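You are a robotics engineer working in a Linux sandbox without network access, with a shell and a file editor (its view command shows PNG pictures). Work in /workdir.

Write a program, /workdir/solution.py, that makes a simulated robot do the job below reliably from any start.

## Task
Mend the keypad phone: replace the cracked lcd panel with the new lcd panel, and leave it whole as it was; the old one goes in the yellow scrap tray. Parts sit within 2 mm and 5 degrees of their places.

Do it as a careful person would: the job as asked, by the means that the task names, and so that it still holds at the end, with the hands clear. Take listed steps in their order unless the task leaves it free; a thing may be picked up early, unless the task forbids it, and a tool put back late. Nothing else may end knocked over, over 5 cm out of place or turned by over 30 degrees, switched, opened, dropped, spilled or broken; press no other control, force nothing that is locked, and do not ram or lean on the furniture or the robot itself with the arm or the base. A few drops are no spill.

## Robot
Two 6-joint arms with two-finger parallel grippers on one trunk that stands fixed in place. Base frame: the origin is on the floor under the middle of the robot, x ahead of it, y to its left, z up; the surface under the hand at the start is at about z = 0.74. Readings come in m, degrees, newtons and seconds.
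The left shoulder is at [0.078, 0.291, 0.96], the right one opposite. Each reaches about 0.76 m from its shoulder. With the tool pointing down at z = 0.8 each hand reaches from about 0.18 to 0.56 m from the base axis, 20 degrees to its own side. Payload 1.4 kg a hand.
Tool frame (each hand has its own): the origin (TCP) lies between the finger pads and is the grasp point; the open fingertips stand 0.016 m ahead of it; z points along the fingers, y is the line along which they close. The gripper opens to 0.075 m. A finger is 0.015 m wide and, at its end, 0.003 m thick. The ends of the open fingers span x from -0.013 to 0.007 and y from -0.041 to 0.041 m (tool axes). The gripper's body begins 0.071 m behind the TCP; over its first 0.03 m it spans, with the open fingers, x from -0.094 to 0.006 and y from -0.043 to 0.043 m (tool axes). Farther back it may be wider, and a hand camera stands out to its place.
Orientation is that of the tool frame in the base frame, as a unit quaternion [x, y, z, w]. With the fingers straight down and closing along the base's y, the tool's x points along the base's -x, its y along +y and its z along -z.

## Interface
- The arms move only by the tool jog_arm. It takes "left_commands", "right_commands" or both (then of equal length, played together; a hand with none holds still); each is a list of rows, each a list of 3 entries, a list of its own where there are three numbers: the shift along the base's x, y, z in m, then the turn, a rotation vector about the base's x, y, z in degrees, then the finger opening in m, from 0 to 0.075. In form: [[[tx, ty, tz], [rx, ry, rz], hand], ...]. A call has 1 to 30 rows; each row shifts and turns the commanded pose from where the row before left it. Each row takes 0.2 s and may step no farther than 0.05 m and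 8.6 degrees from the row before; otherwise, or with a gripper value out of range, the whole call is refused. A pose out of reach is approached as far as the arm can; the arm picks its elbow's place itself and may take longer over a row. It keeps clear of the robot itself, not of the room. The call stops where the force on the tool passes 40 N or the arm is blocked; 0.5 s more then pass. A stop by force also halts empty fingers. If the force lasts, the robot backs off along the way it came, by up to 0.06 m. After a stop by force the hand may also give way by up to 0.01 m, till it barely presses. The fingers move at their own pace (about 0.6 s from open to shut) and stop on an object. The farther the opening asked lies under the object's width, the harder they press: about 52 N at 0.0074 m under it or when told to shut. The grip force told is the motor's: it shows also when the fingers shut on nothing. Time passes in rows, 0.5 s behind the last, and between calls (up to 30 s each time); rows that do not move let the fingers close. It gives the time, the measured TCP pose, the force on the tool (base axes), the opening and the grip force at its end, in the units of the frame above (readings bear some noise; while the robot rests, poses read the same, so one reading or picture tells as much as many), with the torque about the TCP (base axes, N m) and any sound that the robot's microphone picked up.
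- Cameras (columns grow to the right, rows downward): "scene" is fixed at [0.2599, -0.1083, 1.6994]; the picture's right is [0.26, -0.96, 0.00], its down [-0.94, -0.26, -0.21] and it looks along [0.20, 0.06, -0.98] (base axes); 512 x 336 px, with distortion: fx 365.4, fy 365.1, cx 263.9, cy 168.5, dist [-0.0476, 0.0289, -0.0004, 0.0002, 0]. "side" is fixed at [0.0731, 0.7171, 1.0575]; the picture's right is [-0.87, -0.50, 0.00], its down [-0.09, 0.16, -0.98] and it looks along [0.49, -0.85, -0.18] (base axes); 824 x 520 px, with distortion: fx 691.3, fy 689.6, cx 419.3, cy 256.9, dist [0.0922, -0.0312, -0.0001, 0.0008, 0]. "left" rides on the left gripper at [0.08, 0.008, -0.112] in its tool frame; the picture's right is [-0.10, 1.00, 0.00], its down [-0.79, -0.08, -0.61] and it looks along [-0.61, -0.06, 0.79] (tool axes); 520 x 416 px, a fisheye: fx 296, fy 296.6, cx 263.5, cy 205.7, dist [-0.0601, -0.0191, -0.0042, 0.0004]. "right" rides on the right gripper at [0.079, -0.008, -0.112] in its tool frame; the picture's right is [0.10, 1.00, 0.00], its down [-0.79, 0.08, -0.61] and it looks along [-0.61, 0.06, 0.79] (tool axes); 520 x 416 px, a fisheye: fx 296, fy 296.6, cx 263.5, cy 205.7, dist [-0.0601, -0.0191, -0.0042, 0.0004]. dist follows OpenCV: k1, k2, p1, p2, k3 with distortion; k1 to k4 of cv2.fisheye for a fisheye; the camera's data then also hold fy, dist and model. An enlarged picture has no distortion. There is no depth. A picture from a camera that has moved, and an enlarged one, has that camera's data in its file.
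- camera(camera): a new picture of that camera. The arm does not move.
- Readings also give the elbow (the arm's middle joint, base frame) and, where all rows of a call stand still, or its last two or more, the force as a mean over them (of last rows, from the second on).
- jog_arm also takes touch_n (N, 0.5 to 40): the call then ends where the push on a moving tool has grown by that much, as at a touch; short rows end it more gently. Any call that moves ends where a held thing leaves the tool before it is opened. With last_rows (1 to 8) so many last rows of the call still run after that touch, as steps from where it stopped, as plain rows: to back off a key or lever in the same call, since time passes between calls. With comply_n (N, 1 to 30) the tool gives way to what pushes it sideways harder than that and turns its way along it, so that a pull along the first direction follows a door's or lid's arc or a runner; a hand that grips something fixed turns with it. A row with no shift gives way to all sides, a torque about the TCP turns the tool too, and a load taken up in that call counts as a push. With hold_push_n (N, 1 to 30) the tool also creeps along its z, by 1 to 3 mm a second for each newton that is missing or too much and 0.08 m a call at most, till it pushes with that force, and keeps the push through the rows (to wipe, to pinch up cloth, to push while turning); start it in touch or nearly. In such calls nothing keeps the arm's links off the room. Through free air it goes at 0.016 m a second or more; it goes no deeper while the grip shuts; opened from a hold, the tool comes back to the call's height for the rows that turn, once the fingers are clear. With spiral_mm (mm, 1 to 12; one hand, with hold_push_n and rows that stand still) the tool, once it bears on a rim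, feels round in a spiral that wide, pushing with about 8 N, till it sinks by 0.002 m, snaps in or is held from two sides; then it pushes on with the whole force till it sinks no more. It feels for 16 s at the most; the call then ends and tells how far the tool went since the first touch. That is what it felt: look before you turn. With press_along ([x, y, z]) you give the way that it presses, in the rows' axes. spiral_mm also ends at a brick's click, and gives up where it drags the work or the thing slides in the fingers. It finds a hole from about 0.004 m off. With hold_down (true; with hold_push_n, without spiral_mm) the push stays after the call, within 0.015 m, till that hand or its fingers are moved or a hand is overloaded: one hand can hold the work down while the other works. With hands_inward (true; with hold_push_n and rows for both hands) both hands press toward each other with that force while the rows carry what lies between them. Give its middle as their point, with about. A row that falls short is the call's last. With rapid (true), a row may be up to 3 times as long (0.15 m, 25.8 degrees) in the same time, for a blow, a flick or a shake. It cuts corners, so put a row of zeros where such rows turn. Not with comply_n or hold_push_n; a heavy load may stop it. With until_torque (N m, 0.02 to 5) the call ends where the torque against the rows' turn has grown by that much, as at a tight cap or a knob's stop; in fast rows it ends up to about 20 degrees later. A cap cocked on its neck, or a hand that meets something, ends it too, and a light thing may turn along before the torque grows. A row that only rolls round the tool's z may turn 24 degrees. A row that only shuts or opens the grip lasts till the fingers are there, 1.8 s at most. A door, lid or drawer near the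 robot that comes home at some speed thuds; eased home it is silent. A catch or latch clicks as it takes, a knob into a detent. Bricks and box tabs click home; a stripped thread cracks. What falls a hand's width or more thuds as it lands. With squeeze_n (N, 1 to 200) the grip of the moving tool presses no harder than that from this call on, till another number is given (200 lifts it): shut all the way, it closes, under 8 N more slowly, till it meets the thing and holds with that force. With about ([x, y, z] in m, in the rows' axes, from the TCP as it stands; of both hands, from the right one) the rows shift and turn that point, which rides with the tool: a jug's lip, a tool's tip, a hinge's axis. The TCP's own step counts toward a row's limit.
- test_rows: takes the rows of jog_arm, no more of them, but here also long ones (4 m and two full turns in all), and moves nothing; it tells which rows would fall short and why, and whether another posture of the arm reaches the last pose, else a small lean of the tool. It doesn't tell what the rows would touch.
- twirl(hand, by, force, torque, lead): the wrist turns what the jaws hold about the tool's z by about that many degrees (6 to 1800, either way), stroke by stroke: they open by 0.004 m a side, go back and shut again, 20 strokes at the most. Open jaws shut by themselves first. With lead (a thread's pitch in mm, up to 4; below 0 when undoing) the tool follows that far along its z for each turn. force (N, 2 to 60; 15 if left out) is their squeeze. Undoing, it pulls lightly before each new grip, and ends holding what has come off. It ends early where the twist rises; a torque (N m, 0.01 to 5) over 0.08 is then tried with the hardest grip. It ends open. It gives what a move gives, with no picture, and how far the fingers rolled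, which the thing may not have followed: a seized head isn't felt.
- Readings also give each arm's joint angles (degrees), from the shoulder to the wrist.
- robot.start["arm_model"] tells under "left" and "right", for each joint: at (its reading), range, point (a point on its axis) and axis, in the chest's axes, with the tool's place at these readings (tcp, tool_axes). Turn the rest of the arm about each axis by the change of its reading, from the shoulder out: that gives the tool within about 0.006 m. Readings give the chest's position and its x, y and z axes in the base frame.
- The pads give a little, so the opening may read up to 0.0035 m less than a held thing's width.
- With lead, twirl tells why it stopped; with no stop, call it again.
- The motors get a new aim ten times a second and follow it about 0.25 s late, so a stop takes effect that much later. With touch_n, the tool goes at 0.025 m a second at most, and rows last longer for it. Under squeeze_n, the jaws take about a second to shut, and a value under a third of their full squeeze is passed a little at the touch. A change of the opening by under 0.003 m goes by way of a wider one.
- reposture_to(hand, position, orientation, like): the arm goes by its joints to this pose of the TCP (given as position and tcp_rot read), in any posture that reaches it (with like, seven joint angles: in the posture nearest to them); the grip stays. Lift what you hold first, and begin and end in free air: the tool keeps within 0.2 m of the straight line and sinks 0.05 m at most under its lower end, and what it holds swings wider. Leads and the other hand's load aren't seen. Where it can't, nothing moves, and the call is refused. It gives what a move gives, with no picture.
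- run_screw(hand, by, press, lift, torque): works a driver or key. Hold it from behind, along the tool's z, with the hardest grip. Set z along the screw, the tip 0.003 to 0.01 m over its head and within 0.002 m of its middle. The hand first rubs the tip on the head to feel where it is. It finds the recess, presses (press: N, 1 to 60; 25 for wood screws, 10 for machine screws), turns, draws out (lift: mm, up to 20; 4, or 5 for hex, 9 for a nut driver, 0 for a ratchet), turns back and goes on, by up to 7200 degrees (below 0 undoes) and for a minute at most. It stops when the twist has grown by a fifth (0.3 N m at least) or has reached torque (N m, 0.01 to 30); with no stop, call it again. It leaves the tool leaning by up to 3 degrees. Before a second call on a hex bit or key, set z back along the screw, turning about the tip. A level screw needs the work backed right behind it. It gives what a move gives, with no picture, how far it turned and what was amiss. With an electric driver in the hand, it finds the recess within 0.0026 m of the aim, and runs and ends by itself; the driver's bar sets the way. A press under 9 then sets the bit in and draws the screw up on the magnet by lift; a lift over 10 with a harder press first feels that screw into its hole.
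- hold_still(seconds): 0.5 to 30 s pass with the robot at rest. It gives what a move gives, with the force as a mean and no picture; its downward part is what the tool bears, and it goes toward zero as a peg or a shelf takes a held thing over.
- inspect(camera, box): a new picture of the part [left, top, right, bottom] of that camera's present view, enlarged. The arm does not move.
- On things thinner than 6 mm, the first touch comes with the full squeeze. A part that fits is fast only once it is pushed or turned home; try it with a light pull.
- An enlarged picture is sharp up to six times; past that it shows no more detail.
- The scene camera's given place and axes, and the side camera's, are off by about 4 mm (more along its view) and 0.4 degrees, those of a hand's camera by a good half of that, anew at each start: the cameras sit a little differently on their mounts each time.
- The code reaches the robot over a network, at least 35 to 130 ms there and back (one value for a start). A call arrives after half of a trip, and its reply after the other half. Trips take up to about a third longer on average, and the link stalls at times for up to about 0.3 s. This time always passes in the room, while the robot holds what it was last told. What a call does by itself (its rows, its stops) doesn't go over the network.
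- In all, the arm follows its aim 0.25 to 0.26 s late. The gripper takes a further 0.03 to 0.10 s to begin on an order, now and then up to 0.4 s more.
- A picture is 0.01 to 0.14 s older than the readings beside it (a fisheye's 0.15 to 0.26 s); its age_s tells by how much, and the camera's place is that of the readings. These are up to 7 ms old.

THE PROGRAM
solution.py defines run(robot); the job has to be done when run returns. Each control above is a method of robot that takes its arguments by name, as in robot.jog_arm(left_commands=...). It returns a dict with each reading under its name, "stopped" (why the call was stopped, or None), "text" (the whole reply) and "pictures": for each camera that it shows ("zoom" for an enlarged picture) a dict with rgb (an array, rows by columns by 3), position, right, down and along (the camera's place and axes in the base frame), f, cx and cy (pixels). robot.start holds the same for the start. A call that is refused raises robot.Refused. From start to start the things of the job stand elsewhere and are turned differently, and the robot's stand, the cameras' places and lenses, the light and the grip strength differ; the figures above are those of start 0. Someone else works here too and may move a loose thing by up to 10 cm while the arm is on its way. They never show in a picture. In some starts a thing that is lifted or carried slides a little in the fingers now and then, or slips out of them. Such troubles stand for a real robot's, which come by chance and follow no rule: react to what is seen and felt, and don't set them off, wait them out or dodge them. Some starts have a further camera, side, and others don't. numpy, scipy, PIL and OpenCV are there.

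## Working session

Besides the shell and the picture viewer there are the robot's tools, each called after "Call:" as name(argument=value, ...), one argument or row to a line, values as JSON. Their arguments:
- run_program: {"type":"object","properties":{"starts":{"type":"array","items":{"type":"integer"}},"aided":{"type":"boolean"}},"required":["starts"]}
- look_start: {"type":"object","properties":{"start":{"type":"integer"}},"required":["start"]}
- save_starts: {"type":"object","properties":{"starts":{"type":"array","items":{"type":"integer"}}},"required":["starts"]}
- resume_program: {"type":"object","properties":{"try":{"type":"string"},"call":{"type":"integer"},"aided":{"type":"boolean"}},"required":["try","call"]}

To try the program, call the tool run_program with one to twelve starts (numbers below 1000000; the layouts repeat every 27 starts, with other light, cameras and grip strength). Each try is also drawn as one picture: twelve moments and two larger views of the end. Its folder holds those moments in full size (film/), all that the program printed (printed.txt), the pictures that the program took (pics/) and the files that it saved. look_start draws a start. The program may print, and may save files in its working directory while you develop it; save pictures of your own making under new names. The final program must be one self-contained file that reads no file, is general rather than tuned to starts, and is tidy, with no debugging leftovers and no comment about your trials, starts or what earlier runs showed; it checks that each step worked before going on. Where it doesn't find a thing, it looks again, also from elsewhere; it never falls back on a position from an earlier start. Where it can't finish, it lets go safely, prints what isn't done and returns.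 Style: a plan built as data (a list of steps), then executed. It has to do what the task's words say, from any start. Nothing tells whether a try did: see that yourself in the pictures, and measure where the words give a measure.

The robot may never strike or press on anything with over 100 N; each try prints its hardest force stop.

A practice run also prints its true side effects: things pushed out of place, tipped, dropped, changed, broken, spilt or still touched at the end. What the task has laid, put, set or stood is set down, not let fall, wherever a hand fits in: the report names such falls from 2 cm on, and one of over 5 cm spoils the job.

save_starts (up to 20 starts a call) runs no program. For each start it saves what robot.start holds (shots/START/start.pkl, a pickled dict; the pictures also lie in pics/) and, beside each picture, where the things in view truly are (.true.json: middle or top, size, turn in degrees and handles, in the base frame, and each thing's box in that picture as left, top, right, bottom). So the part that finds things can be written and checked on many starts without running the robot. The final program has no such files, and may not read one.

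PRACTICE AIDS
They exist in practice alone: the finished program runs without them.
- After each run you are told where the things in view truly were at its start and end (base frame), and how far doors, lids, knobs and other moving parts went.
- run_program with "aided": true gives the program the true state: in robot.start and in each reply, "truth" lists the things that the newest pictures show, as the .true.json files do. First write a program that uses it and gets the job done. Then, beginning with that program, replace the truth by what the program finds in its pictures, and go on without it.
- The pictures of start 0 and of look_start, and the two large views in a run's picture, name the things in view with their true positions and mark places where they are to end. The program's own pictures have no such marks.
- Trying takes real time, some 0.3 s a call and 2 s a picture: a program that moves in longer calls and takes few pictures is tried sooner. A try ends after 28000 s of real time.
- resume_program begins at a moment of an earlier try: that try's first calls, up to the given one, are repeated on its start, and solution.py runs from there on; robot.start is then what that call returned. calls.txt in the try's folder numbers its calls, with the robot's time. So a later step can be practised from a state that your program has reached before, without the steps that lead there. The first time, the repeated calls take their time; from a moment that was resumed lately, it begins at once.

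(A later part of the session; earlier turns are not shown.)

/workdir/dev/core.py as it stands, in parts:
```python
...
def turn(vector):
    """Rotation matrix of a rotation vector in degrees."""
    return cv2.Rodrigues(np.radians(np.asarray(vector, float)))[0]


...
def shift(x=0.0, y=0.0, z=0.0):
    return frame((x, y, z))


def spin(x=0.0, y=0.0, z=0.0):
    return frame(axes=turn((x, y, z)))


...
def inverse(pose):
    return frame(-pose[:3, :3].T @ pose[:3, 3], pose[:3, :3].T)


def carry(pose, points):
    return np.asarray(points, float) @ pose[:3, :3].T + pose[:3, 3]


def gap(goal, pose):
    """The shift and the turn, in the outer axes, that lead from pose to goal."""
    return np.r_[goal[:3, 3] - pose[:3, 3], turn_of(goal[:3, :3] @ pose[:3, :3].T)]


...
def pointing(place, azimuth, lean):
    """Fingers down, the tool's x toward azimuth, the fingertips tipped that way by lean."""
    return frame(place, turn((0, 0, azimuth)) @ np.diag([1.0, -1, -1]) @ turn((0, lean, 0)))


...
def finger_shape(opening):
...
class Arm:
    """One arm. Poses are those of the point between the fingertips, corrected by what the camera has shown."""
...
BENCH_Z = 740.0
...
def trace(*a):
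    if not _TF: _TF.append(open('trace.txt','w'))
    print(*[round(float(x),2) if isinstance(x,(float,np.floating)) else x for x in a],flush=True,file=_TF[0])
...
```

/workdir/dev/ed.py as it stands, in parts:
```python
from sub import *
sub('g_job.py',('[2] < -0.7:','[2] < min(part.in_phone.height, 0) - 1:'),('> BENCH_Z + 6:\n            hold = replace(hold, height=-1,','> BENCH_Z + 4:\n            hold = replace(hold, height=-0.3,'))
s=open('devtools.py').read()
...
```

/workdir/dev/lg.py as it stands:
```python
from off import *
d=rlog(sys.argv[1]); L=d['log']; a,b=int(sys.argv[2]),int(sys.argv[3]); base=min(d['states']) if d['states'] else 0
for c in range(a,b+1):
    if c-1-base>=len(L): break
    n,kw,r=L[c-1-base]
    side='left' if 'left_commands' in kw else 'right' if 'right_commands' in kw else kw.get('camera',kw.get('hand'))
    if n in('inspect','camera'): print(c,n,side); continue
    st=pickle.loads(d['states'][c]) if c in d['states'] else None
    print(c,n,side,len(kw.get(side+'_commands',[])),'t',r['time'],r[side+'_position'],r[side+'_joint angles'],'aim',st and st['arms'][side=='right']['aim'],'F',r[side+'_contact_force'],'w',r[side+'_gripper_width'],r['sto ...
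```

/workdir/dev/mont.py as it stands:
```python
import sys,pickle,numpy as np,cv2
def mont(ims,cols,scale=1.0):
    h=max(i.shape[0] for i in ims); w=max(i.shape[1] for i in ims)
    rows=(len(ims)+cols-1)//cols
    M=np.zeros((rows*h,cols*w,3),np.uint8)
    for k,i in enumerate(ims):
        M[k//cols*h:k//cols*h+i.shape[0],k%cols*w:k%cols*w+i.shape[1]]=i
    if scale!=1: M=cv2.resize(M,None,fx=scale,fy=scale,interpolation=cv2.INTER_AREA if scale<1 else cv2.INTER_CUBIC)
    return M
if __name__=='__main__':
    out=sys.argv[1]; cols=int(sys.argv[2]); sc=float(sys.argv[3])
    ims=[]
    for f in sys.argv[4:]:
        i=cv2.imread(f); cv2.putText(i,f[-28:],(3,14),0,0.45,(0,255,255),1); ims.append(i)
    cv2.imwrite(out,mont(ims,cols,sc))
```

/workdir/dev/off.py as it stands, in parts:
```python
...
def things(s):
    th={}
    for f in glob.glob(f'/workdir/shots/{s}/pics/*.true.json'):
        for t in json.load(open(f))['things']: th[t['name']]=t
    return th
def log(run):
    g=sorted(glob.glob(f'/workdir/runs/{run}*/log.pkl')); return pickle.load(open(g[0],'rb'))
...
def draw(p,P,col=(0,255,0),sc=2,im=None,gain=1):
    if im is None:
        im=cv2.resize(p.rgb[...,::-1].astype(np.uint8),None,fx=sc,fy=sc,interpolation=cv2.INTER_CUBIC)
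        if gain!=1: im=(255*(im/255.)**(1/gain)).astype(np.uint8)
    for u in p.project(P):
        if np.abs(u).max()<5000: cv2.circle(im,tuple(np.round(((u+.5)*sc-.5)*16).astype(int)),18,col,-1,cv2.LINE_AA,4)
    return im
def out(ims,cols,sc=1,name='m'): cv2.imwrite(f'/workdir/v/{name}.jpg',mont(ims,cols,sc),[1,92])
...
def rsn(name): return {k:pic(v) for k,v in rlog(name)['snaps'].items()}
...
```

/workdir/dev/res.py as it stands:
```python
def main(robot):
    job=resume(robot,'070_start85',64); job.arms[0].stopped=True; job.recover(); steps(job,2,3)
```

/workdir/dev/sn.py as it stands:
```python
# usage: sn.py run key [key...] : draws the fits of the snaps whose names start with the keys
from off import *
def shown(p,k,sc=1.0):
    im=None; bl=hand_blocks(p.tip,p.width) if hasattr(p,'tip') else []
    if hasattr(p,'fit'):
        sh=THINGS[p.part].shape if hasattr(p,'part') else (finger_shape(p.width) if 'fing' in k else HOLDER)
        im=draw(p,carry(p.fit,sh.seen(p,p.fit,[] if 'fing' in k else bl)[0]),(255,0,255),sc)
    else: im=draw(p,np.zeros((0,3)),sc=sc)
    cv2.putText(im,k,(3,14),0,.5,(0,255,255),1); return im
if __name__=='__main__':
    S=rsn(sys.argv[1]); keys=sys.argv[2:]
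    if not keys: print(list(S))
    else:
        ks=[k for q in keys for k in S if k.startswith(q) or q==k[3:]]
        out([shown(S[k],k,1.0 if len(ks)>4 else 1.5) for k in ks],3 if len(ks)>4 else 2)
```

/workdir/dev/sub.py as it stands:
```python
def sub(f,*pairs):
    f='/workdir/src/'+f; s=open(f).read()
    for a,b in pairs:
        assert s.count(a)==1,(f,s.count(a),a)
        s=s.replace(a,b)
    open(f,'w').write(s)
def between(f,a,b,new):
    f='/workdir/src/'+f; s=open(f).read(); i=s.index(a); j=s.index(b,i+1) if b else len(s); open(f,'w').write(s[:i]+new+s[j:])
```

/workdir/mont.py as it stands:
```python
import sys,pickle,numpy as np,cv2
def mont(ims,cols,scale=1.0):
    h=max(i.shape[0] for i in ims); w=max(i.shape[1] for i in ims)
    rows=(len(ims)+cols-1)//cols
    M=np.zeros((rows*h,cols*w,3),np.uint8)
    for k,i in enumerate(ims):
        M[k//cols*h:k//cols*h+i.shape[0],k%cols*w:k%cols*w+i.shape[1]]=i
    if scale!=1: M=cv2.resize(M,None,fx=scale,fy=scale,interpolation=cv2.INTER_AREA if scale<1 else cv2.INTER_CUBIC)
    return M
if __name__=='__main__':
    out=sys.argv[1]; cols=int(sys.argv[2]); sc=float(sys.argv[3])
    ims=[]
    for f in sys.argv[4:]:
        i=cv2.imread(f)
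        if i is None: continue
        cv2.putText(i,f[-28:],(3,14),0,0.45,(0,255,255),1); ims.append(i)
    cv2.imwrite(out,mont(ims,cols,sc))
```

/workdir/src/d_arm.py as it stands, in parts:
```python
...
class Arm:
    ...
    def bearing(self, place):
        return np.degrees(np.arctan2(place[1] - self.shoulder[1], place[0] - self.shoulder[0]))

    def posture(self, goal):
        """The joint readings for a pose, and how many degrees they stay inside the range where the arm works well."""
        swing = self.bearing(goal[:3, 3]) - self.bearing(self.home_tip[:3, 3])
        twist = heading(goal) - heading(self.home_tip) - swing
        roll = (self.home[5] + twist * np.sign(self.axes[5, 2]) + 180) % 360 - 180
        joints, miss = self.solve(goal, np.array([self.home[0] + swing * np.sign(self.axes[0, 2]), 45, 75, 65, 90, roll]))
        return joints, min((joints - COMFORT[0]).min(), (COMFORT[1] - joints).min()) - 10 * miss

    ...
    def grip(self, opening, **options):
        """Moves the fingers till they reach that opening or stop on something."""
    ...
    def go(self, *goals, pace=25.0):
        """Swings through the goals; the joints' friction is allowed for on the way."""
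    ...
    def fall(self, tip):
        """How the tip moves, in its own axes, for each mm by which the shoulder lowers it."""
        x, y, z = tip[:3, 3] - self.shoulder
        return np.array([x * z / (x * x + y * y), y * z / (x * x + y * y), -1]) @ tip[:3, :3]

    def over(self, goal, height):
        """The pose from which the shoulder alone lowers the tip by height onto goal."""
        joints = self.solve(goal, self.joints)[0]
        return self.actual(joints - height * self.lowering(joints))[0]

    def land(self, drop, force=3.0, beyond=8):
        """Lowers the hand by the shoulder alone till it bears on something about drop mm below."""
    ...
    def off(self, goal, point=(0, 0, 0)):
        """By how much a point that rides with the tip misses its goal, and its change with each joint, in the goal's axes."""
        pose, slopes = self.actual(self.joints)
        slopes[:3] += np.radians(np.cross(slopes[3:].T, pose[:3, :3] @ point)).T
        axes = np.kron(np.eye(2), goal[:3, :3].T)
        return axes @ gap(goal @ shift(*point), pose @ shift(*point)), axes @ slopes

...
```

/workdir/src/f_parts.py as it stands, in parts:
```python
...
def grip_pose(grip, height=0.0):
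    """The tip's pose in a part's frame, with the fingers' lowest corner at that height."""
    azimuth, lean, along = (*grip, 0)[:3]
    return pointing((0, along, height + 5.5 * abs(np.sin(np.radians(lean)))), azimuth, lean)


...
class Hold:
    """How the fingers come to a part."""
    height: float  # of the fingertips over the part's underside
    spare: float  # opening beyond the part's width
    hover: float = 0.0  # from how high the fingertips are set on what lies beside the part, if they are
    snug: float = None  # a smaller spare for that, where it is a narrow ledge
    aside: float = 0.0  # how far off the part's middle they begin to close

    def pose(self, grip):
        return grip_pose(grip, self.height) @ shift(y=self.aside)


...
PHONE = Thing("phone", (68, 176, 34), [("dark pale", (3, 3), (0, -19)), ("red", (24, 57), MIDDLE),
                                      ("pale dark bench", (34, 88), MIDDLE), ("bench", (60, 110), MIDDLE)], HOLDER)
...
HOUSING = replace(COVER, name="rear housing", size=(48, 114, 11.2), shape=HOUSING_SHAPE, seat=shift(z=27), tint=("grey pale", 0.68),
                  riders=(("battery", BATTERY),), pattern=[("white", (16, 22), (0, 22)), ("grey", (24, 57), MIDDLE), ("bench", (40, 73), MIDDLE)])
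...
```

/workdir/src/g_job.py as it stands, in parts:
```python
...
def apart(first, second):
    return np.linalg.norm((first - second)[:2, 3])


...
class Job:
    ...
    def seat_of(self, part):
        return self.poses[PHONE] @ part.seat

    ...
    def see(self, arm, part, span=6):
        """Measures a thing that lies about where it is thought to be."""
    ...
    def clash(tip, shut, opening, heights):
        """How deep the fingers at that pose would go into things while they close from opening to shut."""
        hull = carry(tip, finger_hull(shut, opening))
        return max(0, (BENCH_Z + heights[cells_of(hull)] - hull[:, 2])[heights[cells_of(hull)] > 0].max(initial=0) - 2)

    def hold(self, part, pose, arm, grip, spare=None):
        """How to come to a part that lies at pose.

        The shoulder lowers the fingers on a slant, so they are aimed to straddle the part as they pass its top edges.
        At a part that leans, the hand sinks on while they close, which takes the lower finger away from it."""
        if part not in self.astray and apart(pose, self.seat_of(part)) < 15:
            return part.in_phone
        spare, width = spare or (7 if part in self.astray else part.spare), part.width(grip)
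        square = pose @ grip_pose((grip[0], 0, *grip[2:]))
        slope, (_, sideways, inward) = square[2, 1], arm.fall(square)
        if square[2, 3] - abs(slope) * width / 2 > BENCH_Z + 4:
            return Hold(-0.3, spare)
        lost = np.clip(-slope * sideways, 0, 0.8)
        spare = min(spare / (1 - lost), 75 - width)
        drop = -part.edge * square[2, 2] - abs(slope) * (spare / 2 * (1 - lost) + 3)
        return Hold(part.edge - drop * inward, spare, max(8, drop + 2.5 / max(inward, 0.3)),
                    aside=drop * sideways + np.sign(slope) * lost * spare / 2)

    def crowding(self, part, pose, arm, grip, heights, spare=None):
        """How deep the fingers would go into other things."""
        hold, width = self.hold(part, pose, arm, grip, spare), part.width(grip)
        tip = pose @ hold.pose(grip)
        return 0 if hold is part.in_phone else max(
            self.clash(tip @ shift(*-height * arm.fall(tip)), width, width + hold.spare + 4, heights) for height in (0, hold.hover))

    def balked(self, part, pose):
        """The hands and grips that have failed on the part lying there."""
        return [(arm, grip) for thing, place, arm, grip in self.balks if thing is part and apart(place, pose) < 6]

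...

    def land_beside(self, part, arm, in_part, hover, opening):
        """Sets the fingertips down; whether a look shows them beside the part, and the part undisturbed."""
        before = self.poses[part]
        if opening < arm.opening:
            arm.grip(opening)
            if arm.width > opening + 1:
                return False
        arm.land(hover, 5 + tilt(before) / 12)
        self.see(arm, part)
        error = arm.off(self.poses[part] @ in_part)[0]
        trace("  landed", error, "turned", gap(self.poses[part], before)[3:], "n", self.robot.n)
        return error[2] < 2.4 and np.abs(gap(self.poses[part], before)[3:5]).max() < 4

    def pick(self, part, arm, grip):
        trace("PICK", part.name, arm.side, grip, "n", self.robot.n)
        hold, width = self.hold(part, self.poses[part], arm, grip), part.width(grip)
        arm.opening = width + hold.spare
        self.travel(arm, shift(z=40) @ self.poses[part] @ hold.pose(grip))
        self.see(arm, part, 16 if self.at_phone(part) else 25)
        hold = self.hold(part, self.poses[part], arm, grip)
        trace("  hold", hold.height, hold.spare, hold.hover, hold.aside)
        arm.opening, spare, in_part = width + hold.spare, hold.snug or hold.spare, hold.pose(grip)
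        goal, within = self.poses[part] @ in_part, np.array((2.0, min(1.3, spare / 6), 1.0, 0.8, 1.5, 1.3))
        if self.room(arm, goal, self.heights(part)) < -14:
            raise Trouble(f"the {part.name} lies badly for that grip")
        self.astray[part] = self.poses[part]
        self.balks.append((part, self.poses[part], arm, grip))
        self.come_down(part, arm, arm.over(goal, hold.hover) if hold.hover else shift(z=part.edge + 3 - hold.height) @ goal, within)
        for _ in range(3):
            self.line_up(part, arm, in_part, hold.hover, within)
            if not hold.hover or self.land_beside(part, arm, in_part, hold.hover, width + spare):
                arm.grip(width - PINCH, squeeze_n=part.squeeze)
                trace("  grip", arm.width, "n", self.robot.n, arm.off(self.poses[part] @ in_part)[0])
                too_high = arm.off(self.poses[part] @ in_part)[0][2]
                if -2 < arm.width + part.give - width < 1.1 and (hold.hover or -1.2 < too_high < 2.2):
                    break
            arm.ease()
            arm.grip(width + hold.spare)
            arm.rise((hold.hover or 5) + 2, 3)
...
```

```bash
cd /workdir; grep -av "^search\|^  outline" runs/071_start85/trace.txt | cut -c1-200 | head -20; cd dev;  python3 - <<'X'
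import sys; sys.path.insert(0,'/workdir/dev')
from off import *
class R: pass
r=R(); r.start=log('070_start85')['start']
for s in ('left','right'):
    a=Arm(r,s); print(a.pivots, a.axes, a.home)
X
python3 sn.py 071_start85; python3 lg.py 071_start85 80 134 | cut -c1-180
```

```text
  poor 0.44 [487.49 119.98 731.85]
  wide 0.95 114 [490.80 108.62 754.96]
  see rear housing 0.95 114 moved [ -3.27  -2.96  14.96  -0.76 -40.73   0.61] at [490.80 108.62 754.96] tilt 40.73 seat 
TIDY rear housing [-36.47  10.05  14.96] [ -0.12 -40.73  -1.10] left (270, 0) crowding 0 n 78
PICK rear housing left (270, 0) n 78
  see rear housing 0.86 139 moved [ 1.25 -2.18 -0.45  0.09  0.12  0.29] at [492.04 106.44 754.51] tilt 40.61 seat 
  hold 6.4 16.74 8 -3.9
  see rear housing 0.74 125 moved [-0.44 -0.51  0.27 -0.24 -0.56 -0.09] at [491.61 105.94 754.78] tilt 41.17 seat 
  lined [ 0.38  1.23  0.43  0.41  0.60 -0.31] n 84
  see rear housing 0.78 127 moved [-0.07  0.23 -0.49  0.00  0.41  0.09] at [491.53 106.17 754.28] tilt 40.76 seat 
   land 8 8 z 767.86 ahead [-0.07  4.56 -0.00  0.70 -0.02 -0.09] lag 1.49 push 2.76 F [-10.0, 6.0, 16.4]
  see rear housing 0.75 122 moved [-0.20 -0.40 -2.88  0.09 -0.20  0.13] at [491.34 105.77 751.40] tilt 40.96 seat 
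  landed [-1.31  8.83  4.35 -0.72  0.04 -0.09] turned [ 0.09 -0.20  0.13] n 87
  see rear housing 0.79 118 moved [ 1.51 -0.47  3.27 -0.06 -0.47 -0.38] at [492.85 105.30 754.67] tilt 41.43 seat 
  lined [-0.38  3.38  0.76 -0.02  0.35 -0.12] n 101
  see rear housing 0.74 121 moved [ 0.99 -0.37 -0.17 -0.07 -0.97  0.15] at [493.84 104.93 754.50] tilt 42.41 seat 
  lined [-0.60  3.50  0.72  0.13  0.54  0.48] n 112
  see rear housing 0.8 130 moved [ 1.34 -0.92  0.28  0.00 -1.73  0.14] at [495.19 104.02 754.78] tilt 44.14 seat 
  lined [-1.97  3.54  0.32  0.03  0.76  0.03] n 123
  see rear housing 0.76 124 moved [ 1.70 -1.95  0.56 -0.06 -2.87  0.16] at [496.88 102.07 755.33] tilt 47.01 seat 
[[  60.16  299.99  919.10]
 [  79.46  294.58  960.00]
 [ 134.26  279.37 1217.80]
 [ 377.24  211.92 1222.40]
 [ 415.84  201.22 1148.60]
 [ 378.04  211.82 1113.10]] [[ 0.00  0.00 -1.00]
 [ 0.27  0.96  0.00]
 [ 0.27  0.96  0.00]
 [ 0.27  0.96  0.00]
 [ 0.96 -0.27  0.01]
 [-0.01 -0.00  1.00]] [15.51 12.44 90.28 76.87 90.15 14.85]
[[  60.04 -300.01  919.10]
 [  74.74 -286.51  960.00]
 [ 119.05 -246.02 1217.10]
 [ 304.98  -75.76 1225.50]
 [ 334.19  -49.07 1151.50]
 [ 305.18  -75.86 1116.20]] [[ 0.00  0.00  1.00]
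 [-0.68  0.74  0.00]
 [-0.68  0.74  0.00]
 [-0.68  0.74  0.00]
 [-0.74 -0.68 -0.00]
 [ 0.00 -0.00 -1.00]] [42.48 13.14 88.72 78.09 90.24 41.46]
['075found', '078wide', '078see', '080see', '083see', '085see', '087see', '091see', '102see', '113see', '124see']
80 inspect left
81 jog_arm left 5 t 119.8 [0.4832, 0.0961, 0.8011] [25.7, 31.3, 0.0, 128.7, -21.4, 104.1, 108.2] aim [ 25.94  30.83 128.44 -21.39 104.42 108.42] F [0.8, 0.5, -0.3] w 0.065  []
82 jog_arm left 2 t 120.8 [0.4818, 0.096, 0.7916] [25.8, 32.9, 0.0, 128.7, -22.5, 104.2, 108.4] aim [ 25.85  32.20 128.48 -22.68 104.32 108.33] F [0.5, -0.4, 0.2] w 0.065  []
83 inspect left
84 jog_arm left 2 t 122.3 [0.4832, 0.0947, 0.7915] [26.2, 33.2, 0.0, 128.7, -23.3, 105.0, 108.5] aim [ 26.27  33.06 128.49 -23.64 104.97 108.62] F [-1.2, -0.3, 1.6] w 0.065  []
85 inspect left
86 jog_arm left 13 t 126.0 [0.4831, 0.0943, 0.7882] [26.3, 33.9, 0.0, 128.7, -24.0, 105.0, 108.6] aim [ 26.23  38.17 128.47 -23.54 105.02 108.50] F [-10.0, 6.0, 16.4] w 0.0647  []
87 inspect left
88 jog_arm left 2 t 127.5 [0.4846, 0.0944, 0.7906] [26.2, 33.6, 0.0, 128.7, -24.1, 105.0, 108.5] aim [ 26.30  34.36 128.47 -24.24 105.04 108.59] F [-5.0, 2.1, 8.0] w 0.0648  []
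89 jog_arm left 1 t 128.3 [0.4847, 0.0944, 0.7908] [26.2, 33.6, 0.0, 128.7, -24.1, 105.0, 108.5] aim [ 26.30  34.36 128.47 -24.24 105.04 108.59] F [-3.5, 2.1, 5.1] w 0.065  []
90 jog_arm left 7 t 130.2 [0.4843, 0.094, 0.8017] [26.2, 31.5, 0.0, 128.6, -22.0, 105.0, 108.5] aim [ 26.20  31.30 128.36 -22.24 105.05 108.50] F [-0.4, 0.1, -0.6] w 0.0651  []
91 inspect left
92 jog_arm left 2 t 131.8 [0.4839, 0.0939, 0.795] [26.3, 32.8, 0.0, 128.6, -23.2, 105.0, 108.5] aim [ 26.28  32.40 128.40 -23.23 105.03 108.49] F [0.0, 0.2, -2.0] w 0.0651  []
93 jog_arm left 2 t 132.8 [0.4843, 0.0937, 0.7936] [26.3, 33.1, 0.0, 128.7, -23.6, 105.0, 108.5] aim [ 26.29  33.34 128.42 -24.12 104.97 108.49] F [-1.5, 0.2, 1.9] w 0.0651  []
94 jog_arm left 2 t 133.8 [0.4845, 0.0938, 0.7934] [26.2, 33.2, 0.0, 128.7, -23.7, 105.0, 108.5] aim [ 26.29  33.46 128.45 -24.31 104.91 108.49] F [-1.4, 0.2, 3.2] w 0.065  []
95 jog_arm left 2 t 134.7 [0.4844, 0.0933, 0.7933] [26.3, 33.3, 0.0, 128.7, -23.8, 105.0, 108.5] aim [ 26.32  33.59 128.44 -24.42 104.95 108.49] F [-3.3, 1.3, 4.3] w 0.065  []
96 jog_arm left 2 t 135.7 [0.4849, 0.0938, 0.793] [26.2, 33.3, 0.0, 128.7, -23.9, 105.0, 108.5] aim [ 26.32  33.70 128.43 -24.47 104.96 108.50] F [-4.5, 1.8, 5.5] w 0.065  []
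97 jog_arm left 2 t 136.7 [0.4847, 0.0929, 0.793] [26.3, 33.3, 0.0, 128.7, -24.0, 105.0, 108.6] aim [ 26.32  33.77 128.43 -24.40 104.95 108.56] F [-2.8, 2.1, 5.3] w 0.0648  []
98 jog_arm left 2 t 137.7 [0.4849, 0.093, 0.793] [26.3, 33.4, 0.0, 128.7, -24.1, 105.0, 108.5] aim [ 26.34  33.89 128.44 -24.48 105.00 108.58] F [-2.8, 2.4, 5.7] w 0.065  []
99 jog_arm left 2 t 138.7 [0.4852, 0.0932, 0.7928] [26.3, 33.4, 0.0, 128.7, -24.2, 105.0, 108.5] aim [ 26.31  34.02 128.43 -24.59 105.00 108.42] F [-2.9, 2.9, 6.3] w 0.0651  []
100 jog_arm left 2 t 139.7 [0.4856, 0.0938, 0.7931] [26.1, 33.4, 0.0, 128.6, -24.2, 104.8, 108.4] aim [ 26.17  33.83 128.44 -24.12 104.78 108.25] F [-2.7, 1.7, 4.6] w 0.0649  []
101 jog_arm left 2 t 140.7 [0.4855, 0.0935, 0.7931] [26.2, 33.4, 0.0, 128.6, -24.2, 104.9, 108.3] aim [ 26.20  33.82 128.39 -23.89 104.80 108.21] F [-2.7, 1.4, 4.1] w 0.0649  []
102 inspect left
103 jog_arm left 2 t 142.1 [0.4851, 0.0931, 0.7926] [26.3, 33.6, 0.0, 129.1, -25.4, 105.0, 108.4] aim [ 26.42  34.27 128.84 -25.62 105.30 108.40] F [-4.3, 1.2, 6.1] w 0.0649  []
104 jog_arm left 2 t 143.1 [0.4857, 0.0935, 0.7927] [26.3, 33.7, 0.0, 129.1, -25.6, 105.4, 108.4] aim [ 26.58  34.48 128.86 -25.83 105.64 108.48] F [-6.4, 3.1, 7.8] w 0.0649  []
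105 jog_arm left 2 t 144.1 [0.4855, 0.0925, 0.7925] [26.6, 33.8, 0.0, 129.1, -25.7, 105.7, 108.5] aim [ 26.67  34.59 128.86 -25.83 105.74 108.57] F [-5.6, 2.8, 10.2] w 0.0649  []
106 jog_arm left 2 t 145.2 [0.4856, 0.0925, 0.7929] [26.6, 33.7, 0.0, 129.1, -25.7, 105.7, 108.5] aim [ 26.65  34.41 128.84 -25.36 105.82 108.53] F [-4.0, 2.5, 6.9] w 0.0649  []
107 jog_arm left 2 t 146.2 [0.4857, 0.092, 0.7926] [26.6, 33.9, 0.0, 129.1, -25.9, 105.7, 108.6] aim [ 26.67  34.72 128.85 -25.80 105.77 108.58] F [-4.6, 3.1, 9.0] w 0.0649  []
108 jog_arm left 2 t 147.2 [0.4858, 0.0921, 0.793] [26.6, 33.8, 0.0, 129.1, -25.8, 105.6, 108.6] aim [ 26.55  34.53 128.84 -25.32 105.58 108.47] F [-2.3, 1.5, 5.5] w 0.0649  []
109 jog_arm left 2 t 148.2 [0.4863, 0.0928, 0.7929] [26.5, 33.8, 0.0, 129.1, -25.8, 105.6, 108.5] aim [ 26.52  34.44 128.83 -25.02 105.65 108.40] F [-2.7, 1.5, 4.5] w 0.0649  []
110 jog_arm left 2 t 149.2 [0.486, 0.0923, 0.793] [26.6, 33.8, 0.0, 129.1, -25.8, 105.6, 108.5] aim [ 26.51  34.46 128.81 -24.88 105.66 108.37] F [-2.1, 0.5, 3.0] w 0.0649  []
111 jog_arm left 2 t 150.2 [0.4859, 0.0919, 0.7931] [26.6, 33.8, 0.0, 129.0, -25.8, 105.6, 108.5] aim [ 26.53  34.44 128.82 -24.75 105.67 108.35] F [-0.6, 1.5, 2.8] w 0.0649  []
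112 jog_arm left 2 t 151.2 [0.4861, 0.0928, 0.7929] [26.5, 33.8, 0.0, 129.0, -25.6, 105.6, 109.1] aim [ 26.58  34.46 128.77 -24.54 105.85 108.43] F [-2.2, 0.4, 2.1] w 0.0649  []
113 inspect left
114 jog_arm left 2 t 152.6 [0.4859, 0.0927, 0.7933] [26.6, 33.9, 0.0, 129.7, -27.2, 105.9, 109.1] aim [ 26.68  34.26 129.36 -26.91 105.94 109.06] F [-2.6, 0.7, 3.0] w 0.0649  []
115 jog_arm left 2 t 153.6 [0.4859, 0.0921, 0.793] [27.2, 34.1, 0.0, 129.7, -27.6, 107.3, 108.5] aim [ 27.20  34.81 129.54 -27.93 107.04 108.65] F [-4.0, 1.9, 7.1] w 0.0649  []
116 jog_arm left 2 t 154.6 [0.4863, 0.0922, 0.7929] [27.2, 34.2, 0.0, 129.7, -27.8, 107.3, 108.6] aim [ 27.21  34.92 129.54 -27.98 106.98 108.76] F [-6.4, 2.6, 8.1] w 0.0648  []
117 jog_arm left 2 t 155.6 [0.4862, 0.0913, 0.7927] [27.3, 34.2, 0.0, 129.7, -27.9, 107.3, 108.6] aim [ 27.18  35.03 129.54 -28.03 106.82 108.78] F [-7.1, 2.4, 8.2] w 0.0648  []
118 jog_arm left 2 t 156.6 [0.4863, 0.0912, 0.7925] [27.3, 34.3, 0.0, 129.7, -28.0, 107.3, 108.8] aim [ 27.29  35.15 129.53 -28.02 106.93 108.93] F [-6.5, 4.0, 8.9] w 0.0648  []
119 jog_arm left 2 t 157.5 [0.4866, 0.0912, 0.7925] [27.2, 34.4, 0.0, 129.7, -28.1, 107.3, 108.8] aim [ 27.29  35.28 129.53 -28.13 106.88 108.87] F [-6.1, 2.1, 8.7] w 0.0648  []
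120 jog_arm left 2 t 158.5 [0.4864, 0.0903, 0.7928] [27.3, 34.4, 0.0, 129.7, -28.2, 107.2, 108.8] aim [ 27.26  35.32 129.51 -27.99 106.78 108.89] F [-4.3, 1.9, 7.2] w 0.0648  []
121 jog_arm left 2 t 159.5 [0.4866, 0.0904, 0.7926] [27.3, 34.4, 0.0, 129.6, -28.3, 107.2, 108.8] aim [ 27.28  35.40 129.52 -27.90 106.81 108.89] F [-6.2, 3.0, 8.1] w 0.0648  []
122 jog_arm left 2 t 160.5 [0.487, 0.0909, 0.7929] [27.0, 34.4, 0.0, 129.7, -28.4, 106.5, 108.8] aim [ 26.96  35.31 129.85 -28.15 106.21 108.62] F [-4.0, 1.8, 6.3] w 0.0648  []
123 jog_arm left 2 t 161.5 [0.487, 0.0903, 0.7926] [27.2, 34.5, 0.0, 129.7, -28.5, 107.0, 108.8] aim [ 27.13  35.46 129.63 -27.84 106.57 108.62] F [-5.5, 2.3, 7.7] w 0.0648  []
124 inspect left
125 jog_arm left 2 t 163.0 [0.4868, 0.0902, 0.7929] [27.3, 34.8, 0.0, 130.4, -30.3, 107.2, 108.8] aim [ 27.30  35.63 130.06 -29.45 106.87 108.71] F [-7.2, 3.2, 8.7] w 0.0648  []
126 jog_arm left 2 t 163.9 [0.4865, 0.0901, 0.793] [27.4, 35.0, 0.0, 131.0, -32.0, 107.4, 108.8] aim [ 27.40  35.93 130.67 -31.14 107.10 108.71] F [-6.6, 2.9, 7.9] w 0.0648  []
127 jog_arm left 2 t 164.9 [0.486, 0.0898, 0.7932] [27.6, 35.3, 0.0, 131.7, -34.0, 107.8, 108.5] aim [ 27.55  36.34 131.21 -32.68 107.47 108.42] F [-6.2, 3.4, 8.4] w 0.0648  []
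128 jog_arm left 2 t 165.9 [0.4865, 0.0899, 0.7929] [27.6, 35.5, 0.0, 131.7, -34.4, 107.8, 108.2] aim [ 27.58  36.71 131.47 -33.62 107.55 108.15] F [-7.6, 3.6, 9.7] w 0.0648  []
129 jog_arm left 2 t 166.9 [0.4865, 0.0894, 0.7927] [27.7, 35.6, 0.0, 131.7, -34.7, 108.0, 108.2] aim [ 27.63  36.82 131.46 -33.70 107.70 108.12] F [-8.4, 3.5, 11.7] w 0.0648  []
130 jog_arm left 2 t 167.9 [0.4871, 0.0904, 0.7932] [27.5, 35.6, 0.0, 131.7, -34.7, 107.8, 108.2] aim [ 27.49  36.63 131.49 -33.27 107.47 108.04] F [-5.6, 2.4, 7.7] w 0.0647  []
131 jog_arm left 2 t 168.9 [0.4874, 0.0908, 0.7932] [27.4, 35.6, 0.0, 131.7, -34.7, 107.7, 108.1] aim [ 27.46  36.58 131.49 -33.08 107.37 107.94] F [-3.8, 1.1, 5.9] w 0.0648  []
132 jog_arm left 2 t 169.9 [0.487, 0.0899, 0.7933] [27.5, 35.6, 0.0, 131.7, -34.7, 107.8, 108.2] aim [ 27.47  36.58 131.48 -33.05 107.39 107.93] F [-2.2, 1.7, 5.1] w 0.0648  []
133 jog_arm left 2 t 170.8 [0.487, 0.0902, 0.7931] [27.5, 35.5, 0.0, 131.7, -34.6, 107.7, 108.1] aim [ 27.49  36.58 131.48 -33.04 107.46 107.90] F [-3.2, 1.8, 5.8] w 0.0648  []
134 jog_arm left 2 t 171.8 [0.4795, 0.0916, 0.7843] [27.5, 35.6, 0.0, 131.7, -32.0, 107.0, 107.7] aim [ 27.44  36.53 131.48 -32.98 107.35 107.84] F [-1.5, 0.0, 2.4] w 0.0649  []
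```

```bash
cd /workdir/dev; cat > t73.py <<'X'
from sn import *
S=rsn(sys.argv[1]); ims=[]
for k in sys.argv[2:]:
    p=S[k]; im=shown(p,k,1.5); im=draw(p,carry(p.tip,finger_shape(p.width).outline.points),(0,255,0),1.5,im); ims.append(im)
    w=p.width/2; print(k,'inner tips in part',carry(inverse(p.fit)@p.tip,[(0,-w,0),(0,w,0)]).ravel(),'base z',carry(p.tip,[(0,-w-3,0),(0,w+3,0)])[:,2],'edges',carry(p.fit,[(-24,0,0),(24,0,0)])[:,2])
out(ims,2)
X
python3 t73.py 071_start85 083see 085see 087see 102see
```

```text
083see inner tips in part [ 43.93   0.14  11.52 -21.07   0.13  11.76] base z [794.34 747.79] edges [738.98 770.58]
085see inner tips in part [ 45.40  -1.34  11.69 -19.59  -1.23  10.66] base z [794.78 747.57] edges [738.61 769.95]
087see inner tips in part [ 45.08  -1.36  11.16 -19.62  -1.26  10.35] base z [791.37 744.36] edges [735.67 767.14]
102see inner tips in part [ 46.78  -1.44  11.61 -18.12  -1.46  11.67] base z [796.64 748.87] edges [738.31 770.68]
```

View /workdir/v/m.jpg

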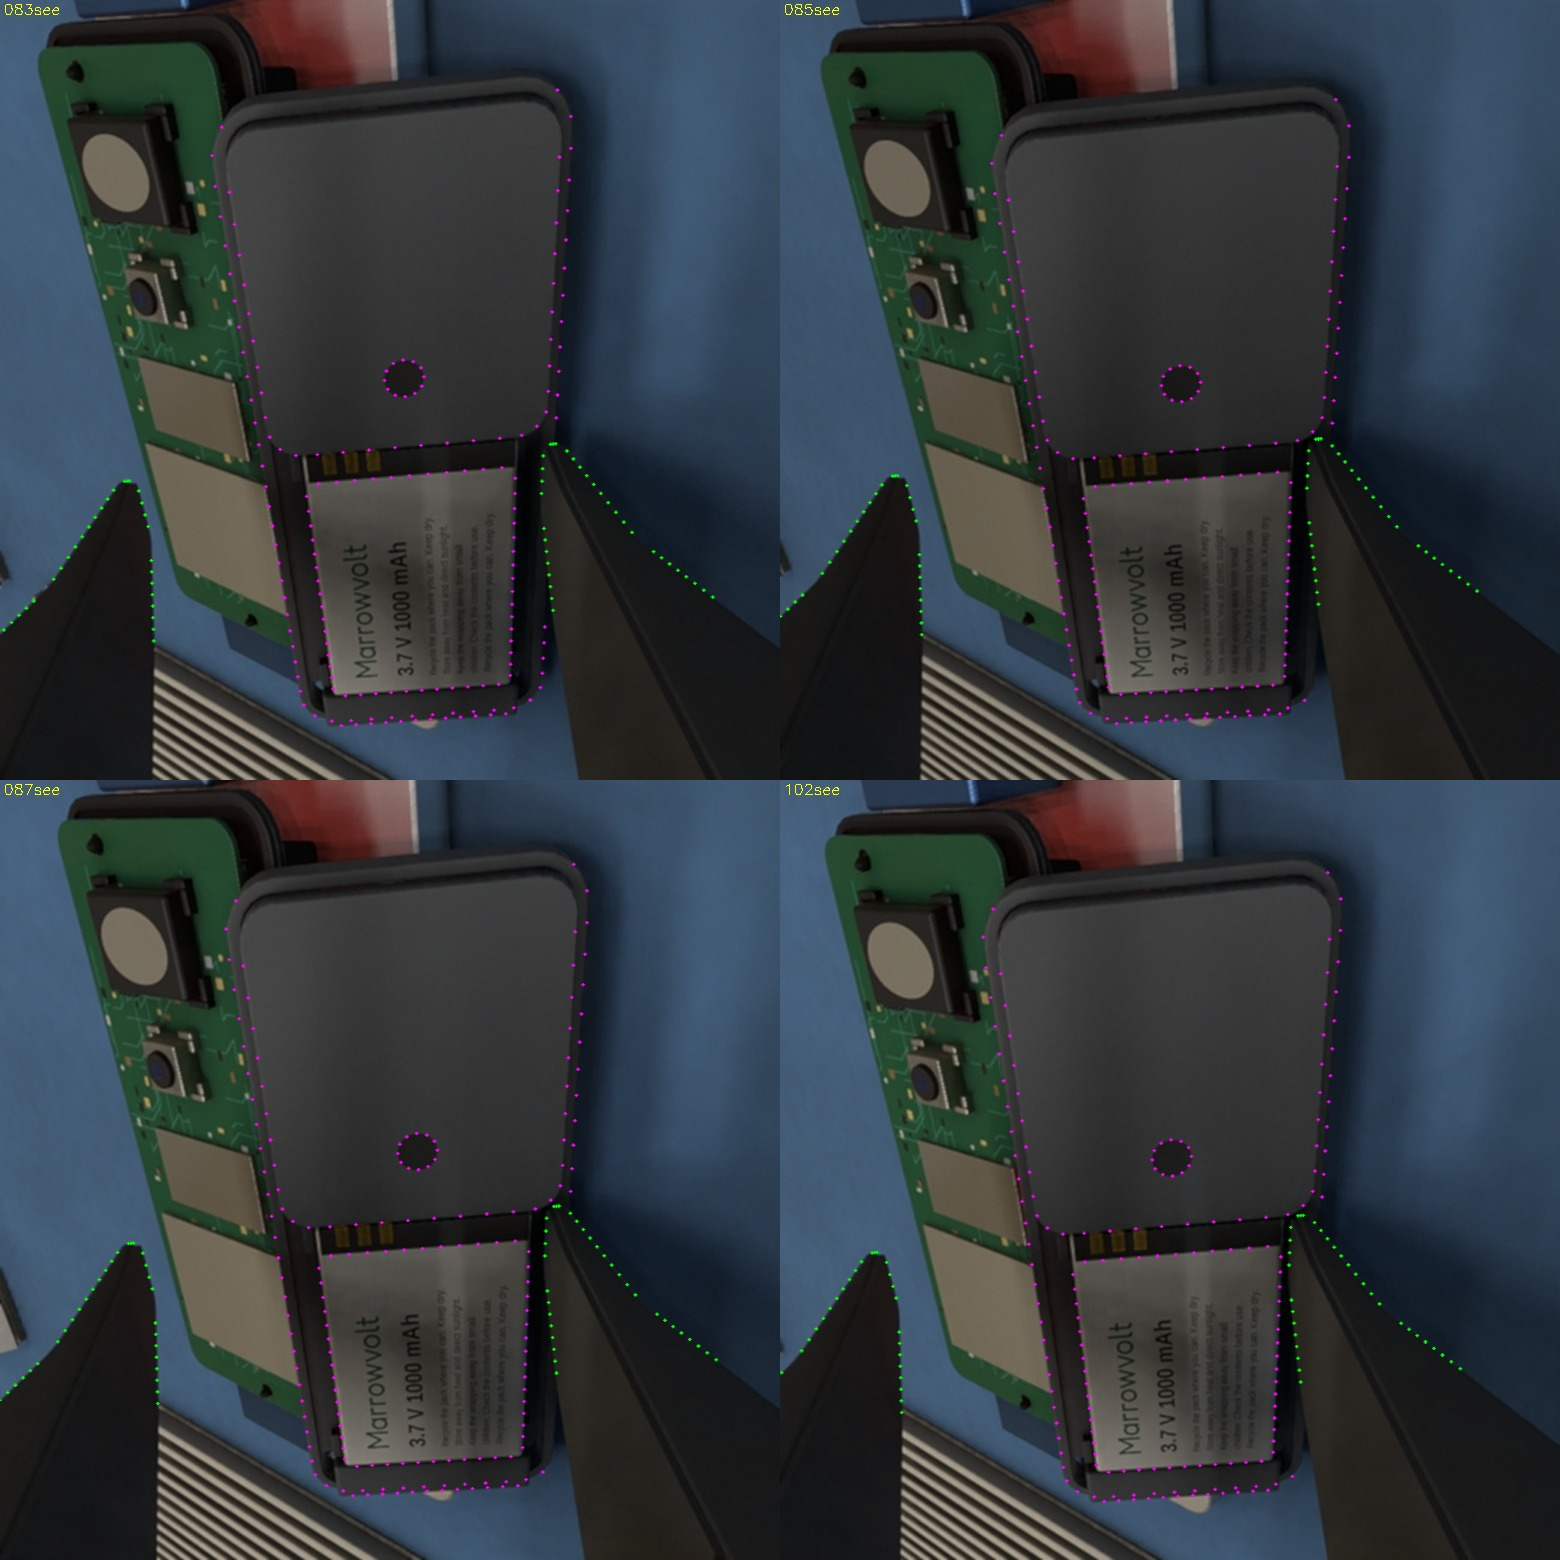

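```bash
cd /workdir; cat > /tmp/e.py <<'X'
import sys; sys.path.insert(0,'dev')
from sub import *
sub('d_arm.py',('''        x, y, z = tip[:3, 3] - self.shoulder
        return np.array([x * z / (x * x + y * y), y * z / (x * x + y * y), -1]) @ tip[:3, :3]
''','''        radius = np.hypot(*(tip[:3, 3] - self.shoulder)[:2]) - np.hypot(*(self.pivots[1] - self.shoulder)[:2])
        return turn((0, 0, self.bearing(tip[:3, 3]))) @ ((tip[2, 3] - self.pivots[1, 2]) / radius, 0, -1) @ tip[:3, :3]
'''))
sub('f_parts.py',('''    aside: float = 0.0  # how far off the part's middle they begin to close
''','''    aside: float = 0.0  # how far off the part's middle they come down
    onward: "Hold" = None  # where they slide to from there
'''))
between('g_job.py','    def hold(self, part,','    def balked(','''    def hold(self, part, pose, arm, grip, spare=None):
        """How to come to a part that lies at pose.

        The shoulder lowers the fingers on a slant, so they are aimed to straddle the part as they pass its top edges.
        Where the part leans along that slant, the lower finger lands short of it and slides in."""
        if part not in self.astray and apart(pose, self.seat_of(part)) < 15:
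            return part.in_phone
        spare = spare or (7 if part in self.astray else part.spare)
        square = pose @ grip_pose((grip[0], 0, *grip[2:]))
        (_, sine, cosine), (_, sideways, inward) = -square[2, :3], arm.fall(square)
        if square[2, 3] - abs(sine) * part.width(grip) / 2 > BENCH_Z + 4:
            return Hold(-0.3, spare)
        if sine * sideways > 0.25:
            far, near = (Hold(abs(sine) / cosine * (short + 2), 18, 8, aside=np.sign(sine) * (short - 9))
                         for short in (12, max(9 - 9 * sine * sideways, 1.5)))
            return replace(far, onward=near)
        drop = part.edge * cosine - abs(sine) * (spare / 2 + 3)
        return Hold(part.edge - drop * inward, spare, max(8, drop + 2.5 / inward), aside=drop * sideways)

    def crowding(self, part, pose, arm, grip, heights, spare=None):
        """How deep the fingers would go into other things."""
        hold, width = self.hold(part, pose, arm, grip, spare), part.width(grip)
        landing, closing = (pose @ each.pose(grip) for each in (hold, hold.onward or hold))
        return 0 if hold is part.in_phone else max(self.clash(tip, width, width + hold.spare + 4, heights)
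                                                   for tip in (landing @ shift(*-hold.hover * arm.fall(landing)), closing))

''')
between('g_job.py','    def land_beside(','    def pick(','''    def land_beside(self, part, arm, hold, grip):
        """Sets the fingertips down; whether a look shows them beside the part, and the part undisturbed."""
        before, in_part = self.poses[part], (hold.onward or hold).pose(grip)
        if hold.snug:
            arm.grip(part.width(grip) + hold.snug)
            if arm.width > arm.opening + 1:
                return False
        arm.land(hold.hover, 5)
        if hold.onward:
            arm.go(shift(z=-3) @ arm.tip, shift(z=-5) @ before @ in_part, pace=2)
            arm.land(0, 5, beyond=12)
        self.see(arm, part)
        error = arm.off(self.poses[part] @ in_part)[0]
        trace("  landed", error, "turned", gap(self.poses[part], before)[3:], "n", self.robot.n)
        return error[2] < 2.4 and np.abs(gap(self.poses[part], before)[3:5]).max() < (10 if hold.onward else 4)

''')
sub('g_job.py',('''        arm.opening, spare, in_part = width + hold.spare, hold.snug or hold.spare, hold.pose(grip)
        goal, within = self.poses[part] @ in_part, np.array((2.0, min(1.3, spare / 6), 1.0, 0.8, 1.5, 1.3))
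''','''        arm.opening, in_part = width + hold.spare, hold.pose(grip)
        goal, within = self.poses[part] @ in_part, np.array((2.0, min(1.3, (hold.snug or hold.spare) / 6), 1.0, 0.8, 1.5, 1.3))
'''),('self.land_beside(part, arm, in_part, hold.hover, width + spare)','self.land_beside(part, arm, hold, grip)'))
X
python3 /tmp/e.py; ./mk.sh dev/ehead.py dev/res.py; cd dev; python3 - <<'X'
import sys; sys.path.insert(0,'/workdir/dev')
from off import *
class R: pass
r=R(); r.start=log('070_start85')['start']; a=Arm(r,'left')
for pl in ((305,215,740),(490,108,755),(450,-50,740)):
    g=pointing(pl,270,0); a.joints=a.posture(g)[0]; o=a.over(g,5); print(-(inverse(g)@o)[:3,3]/5, a.fall(g))
j=Job(r); j.poses[PHONE]=shift(527,98,740); j.astray[HOUSING]=None
for th in (0,-10,-17,-25,-41,-50,20,40):
    P=shift(490,108,740+24*abs(np.sin(np.radians(th))))@spin(y=th); h=j.hold(HOUSING,P,a,(270,0))
    w=24+h.spare/2
    print(th,[carry(x.pose((270,0)),[(0,-w,0),(0,w,0)])[:,::2].ravel().round(1) for x in (h,h.onward or h)], carry(P@h.pose((270,0)),[(0,-w-2,0),(0,w+2,0)])[:,2], h.hover)
X
```

```text
[-0.15  0.91  1.01] [-0.30  0.87  1.00]
[-0.15  0.43  1.00] [-0.19  0.42  1.00]
[-0.27  0.34  1.00] [-0.29  0.32  1.00]
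0 [array([ 24.40,   0.00, -30.60,   0.00]), array([ 24.40,   0.00, -30.60,   0.00])] [740.00 740.00] 9.5
-10 [array([ 24.00,   1.80, -31.00,   1.80]), array([ 24.00,   1.80, -31.00,   1.80])] [750.42 740.17] 8.515565675053933
-17 [array([ 24.10,   3.00, -30.90,   3.00]), array([ 24.10,   3.00, -30.90,   3.00])] [757.54 740.29] 8
-25 [array([ 30.00,   6.50, -36.00,   6.50]), array([ 36.10,   3.70, -29.90,   3.70])] [769.58 740.00] 8
-41 [array([ 30.00,  12.20, -36.00,  12.20]), array([ 38.70,   4.60, -27.30,   4.60])] [785.92 740.00] 8
-50 [array([ 30.00,  16.70, -36.00,  16.70]), array([ 40.10,   4.70, -25.90,   4.70])] [793.62 740.00] 8
20 [array([ 27.20,   2.30, -27.80,   2.30]), array([ 27.20,   2.30, -27.80,   2.30])] [740.34 760.52] 8
40 [array([ 27.90,   5.80, -27.10,   5.80]), array([ 27.90,   5.80, -27.10,   5.80])] [740.64 778.57] 8
```

Call:
resume_program(
  try="070_start85",
  call=64,
)

```text
start 85: the program ran to its end; ended at 142 s after 34 calls; force stops 1, the hardest at 40 N; side effects: none; picture: runs/072_start85/film.png
truly, at the start (base frame, m): new lcd panel middle [0.48, -0.13, 0.742], turned -124.0 degrees; front housing middle [0.53, 0.092, 0.768], turned -90.0 degrees; rear housing middle [0.53, 0.092, 0.772], turned -90.0 degrees; red back cover middle [0.53, 0.092, 0.777], turned -90.0 degrees; scrap tray top [0.606, -0.06, 0.744], turned -74.0 degrees; purple cell middle [0.455, -0.233, 0.772], turned 98.0 degrees; purple cell middle [0.455, -0.283, 0.772], turned 145.0 degrees; purple cell middle [0.505, -0.233, 0.772], turned -90.0 degrees; purple cell middle [0.505, -0.283, 0.772], turned -43.0 degrees; purple cell middle [0.455, -0.333, 0.772], turned -168.0 degrees; purple cell middle [0.505, -0.333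, 0.772], turned 4.0 degrees; yellow scrap tray middle [0.606, -0.06, 0.752], turned -74.0 degrees; purple cell middle [0.455, -0.383, 0.772], turned -121.0 degrees; purple cell middle [0.505, -0.383, 0.772], turned 51.0 degrees
truly, at the end (base frame, m): new lcd panel middle [0.48, -0.13, 0.742], turned -124.0 degrees; green main board middle [0.53, 0.092, 0.771], turned -90.0 degrees; tiny loudspeaker middle [0.53, 0.054, 0.772], turned -90.0 degrees; camera module middle [0.53, 0.073, 0.773], turned -90.0 degrees; white flat battery middle [0.488, 0.121, 0.762], turned -91.0 degrees; front housing middle [0.53, 0.092, 0.768], turned -90.0 degrees; rear housing middle [0.49, 0.102, 0.76], turned -91.0 degrees; red back cover middle [0.305, 0.191, 0.743], turned -90.0 degrees; scrap tray top [0.606, -0.06, 0.744], turned -74.0 degrees; yellow scrap tray middle [0.606, -0.06, 0.752], turned -74.0 degrees; purple cell middle [0.455, -0.383, 0.772], turned -121.0 degrees; leaflet middle [0.806, 0.015, 0.873], turned -92.0 degrees; purple cell middle [0.455, -0.233, 0.772], turned 98.0 degrees; purple cell middle [0.505, -0.233, 0.772], turned -90.0 degrees; purple cell middle [0.455, -0.333, 0.772], turned -168.0 degrees; purple cell middle [0.455, -0.283, 0.772], turned 145.0 degrees
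CRASH Trouble('the left arm was stopped: stopped in row 7 (left hand): the force on the tool passed its limit at 40 N (the readings are from after the stop); the commanded pose is now the measured one')
```

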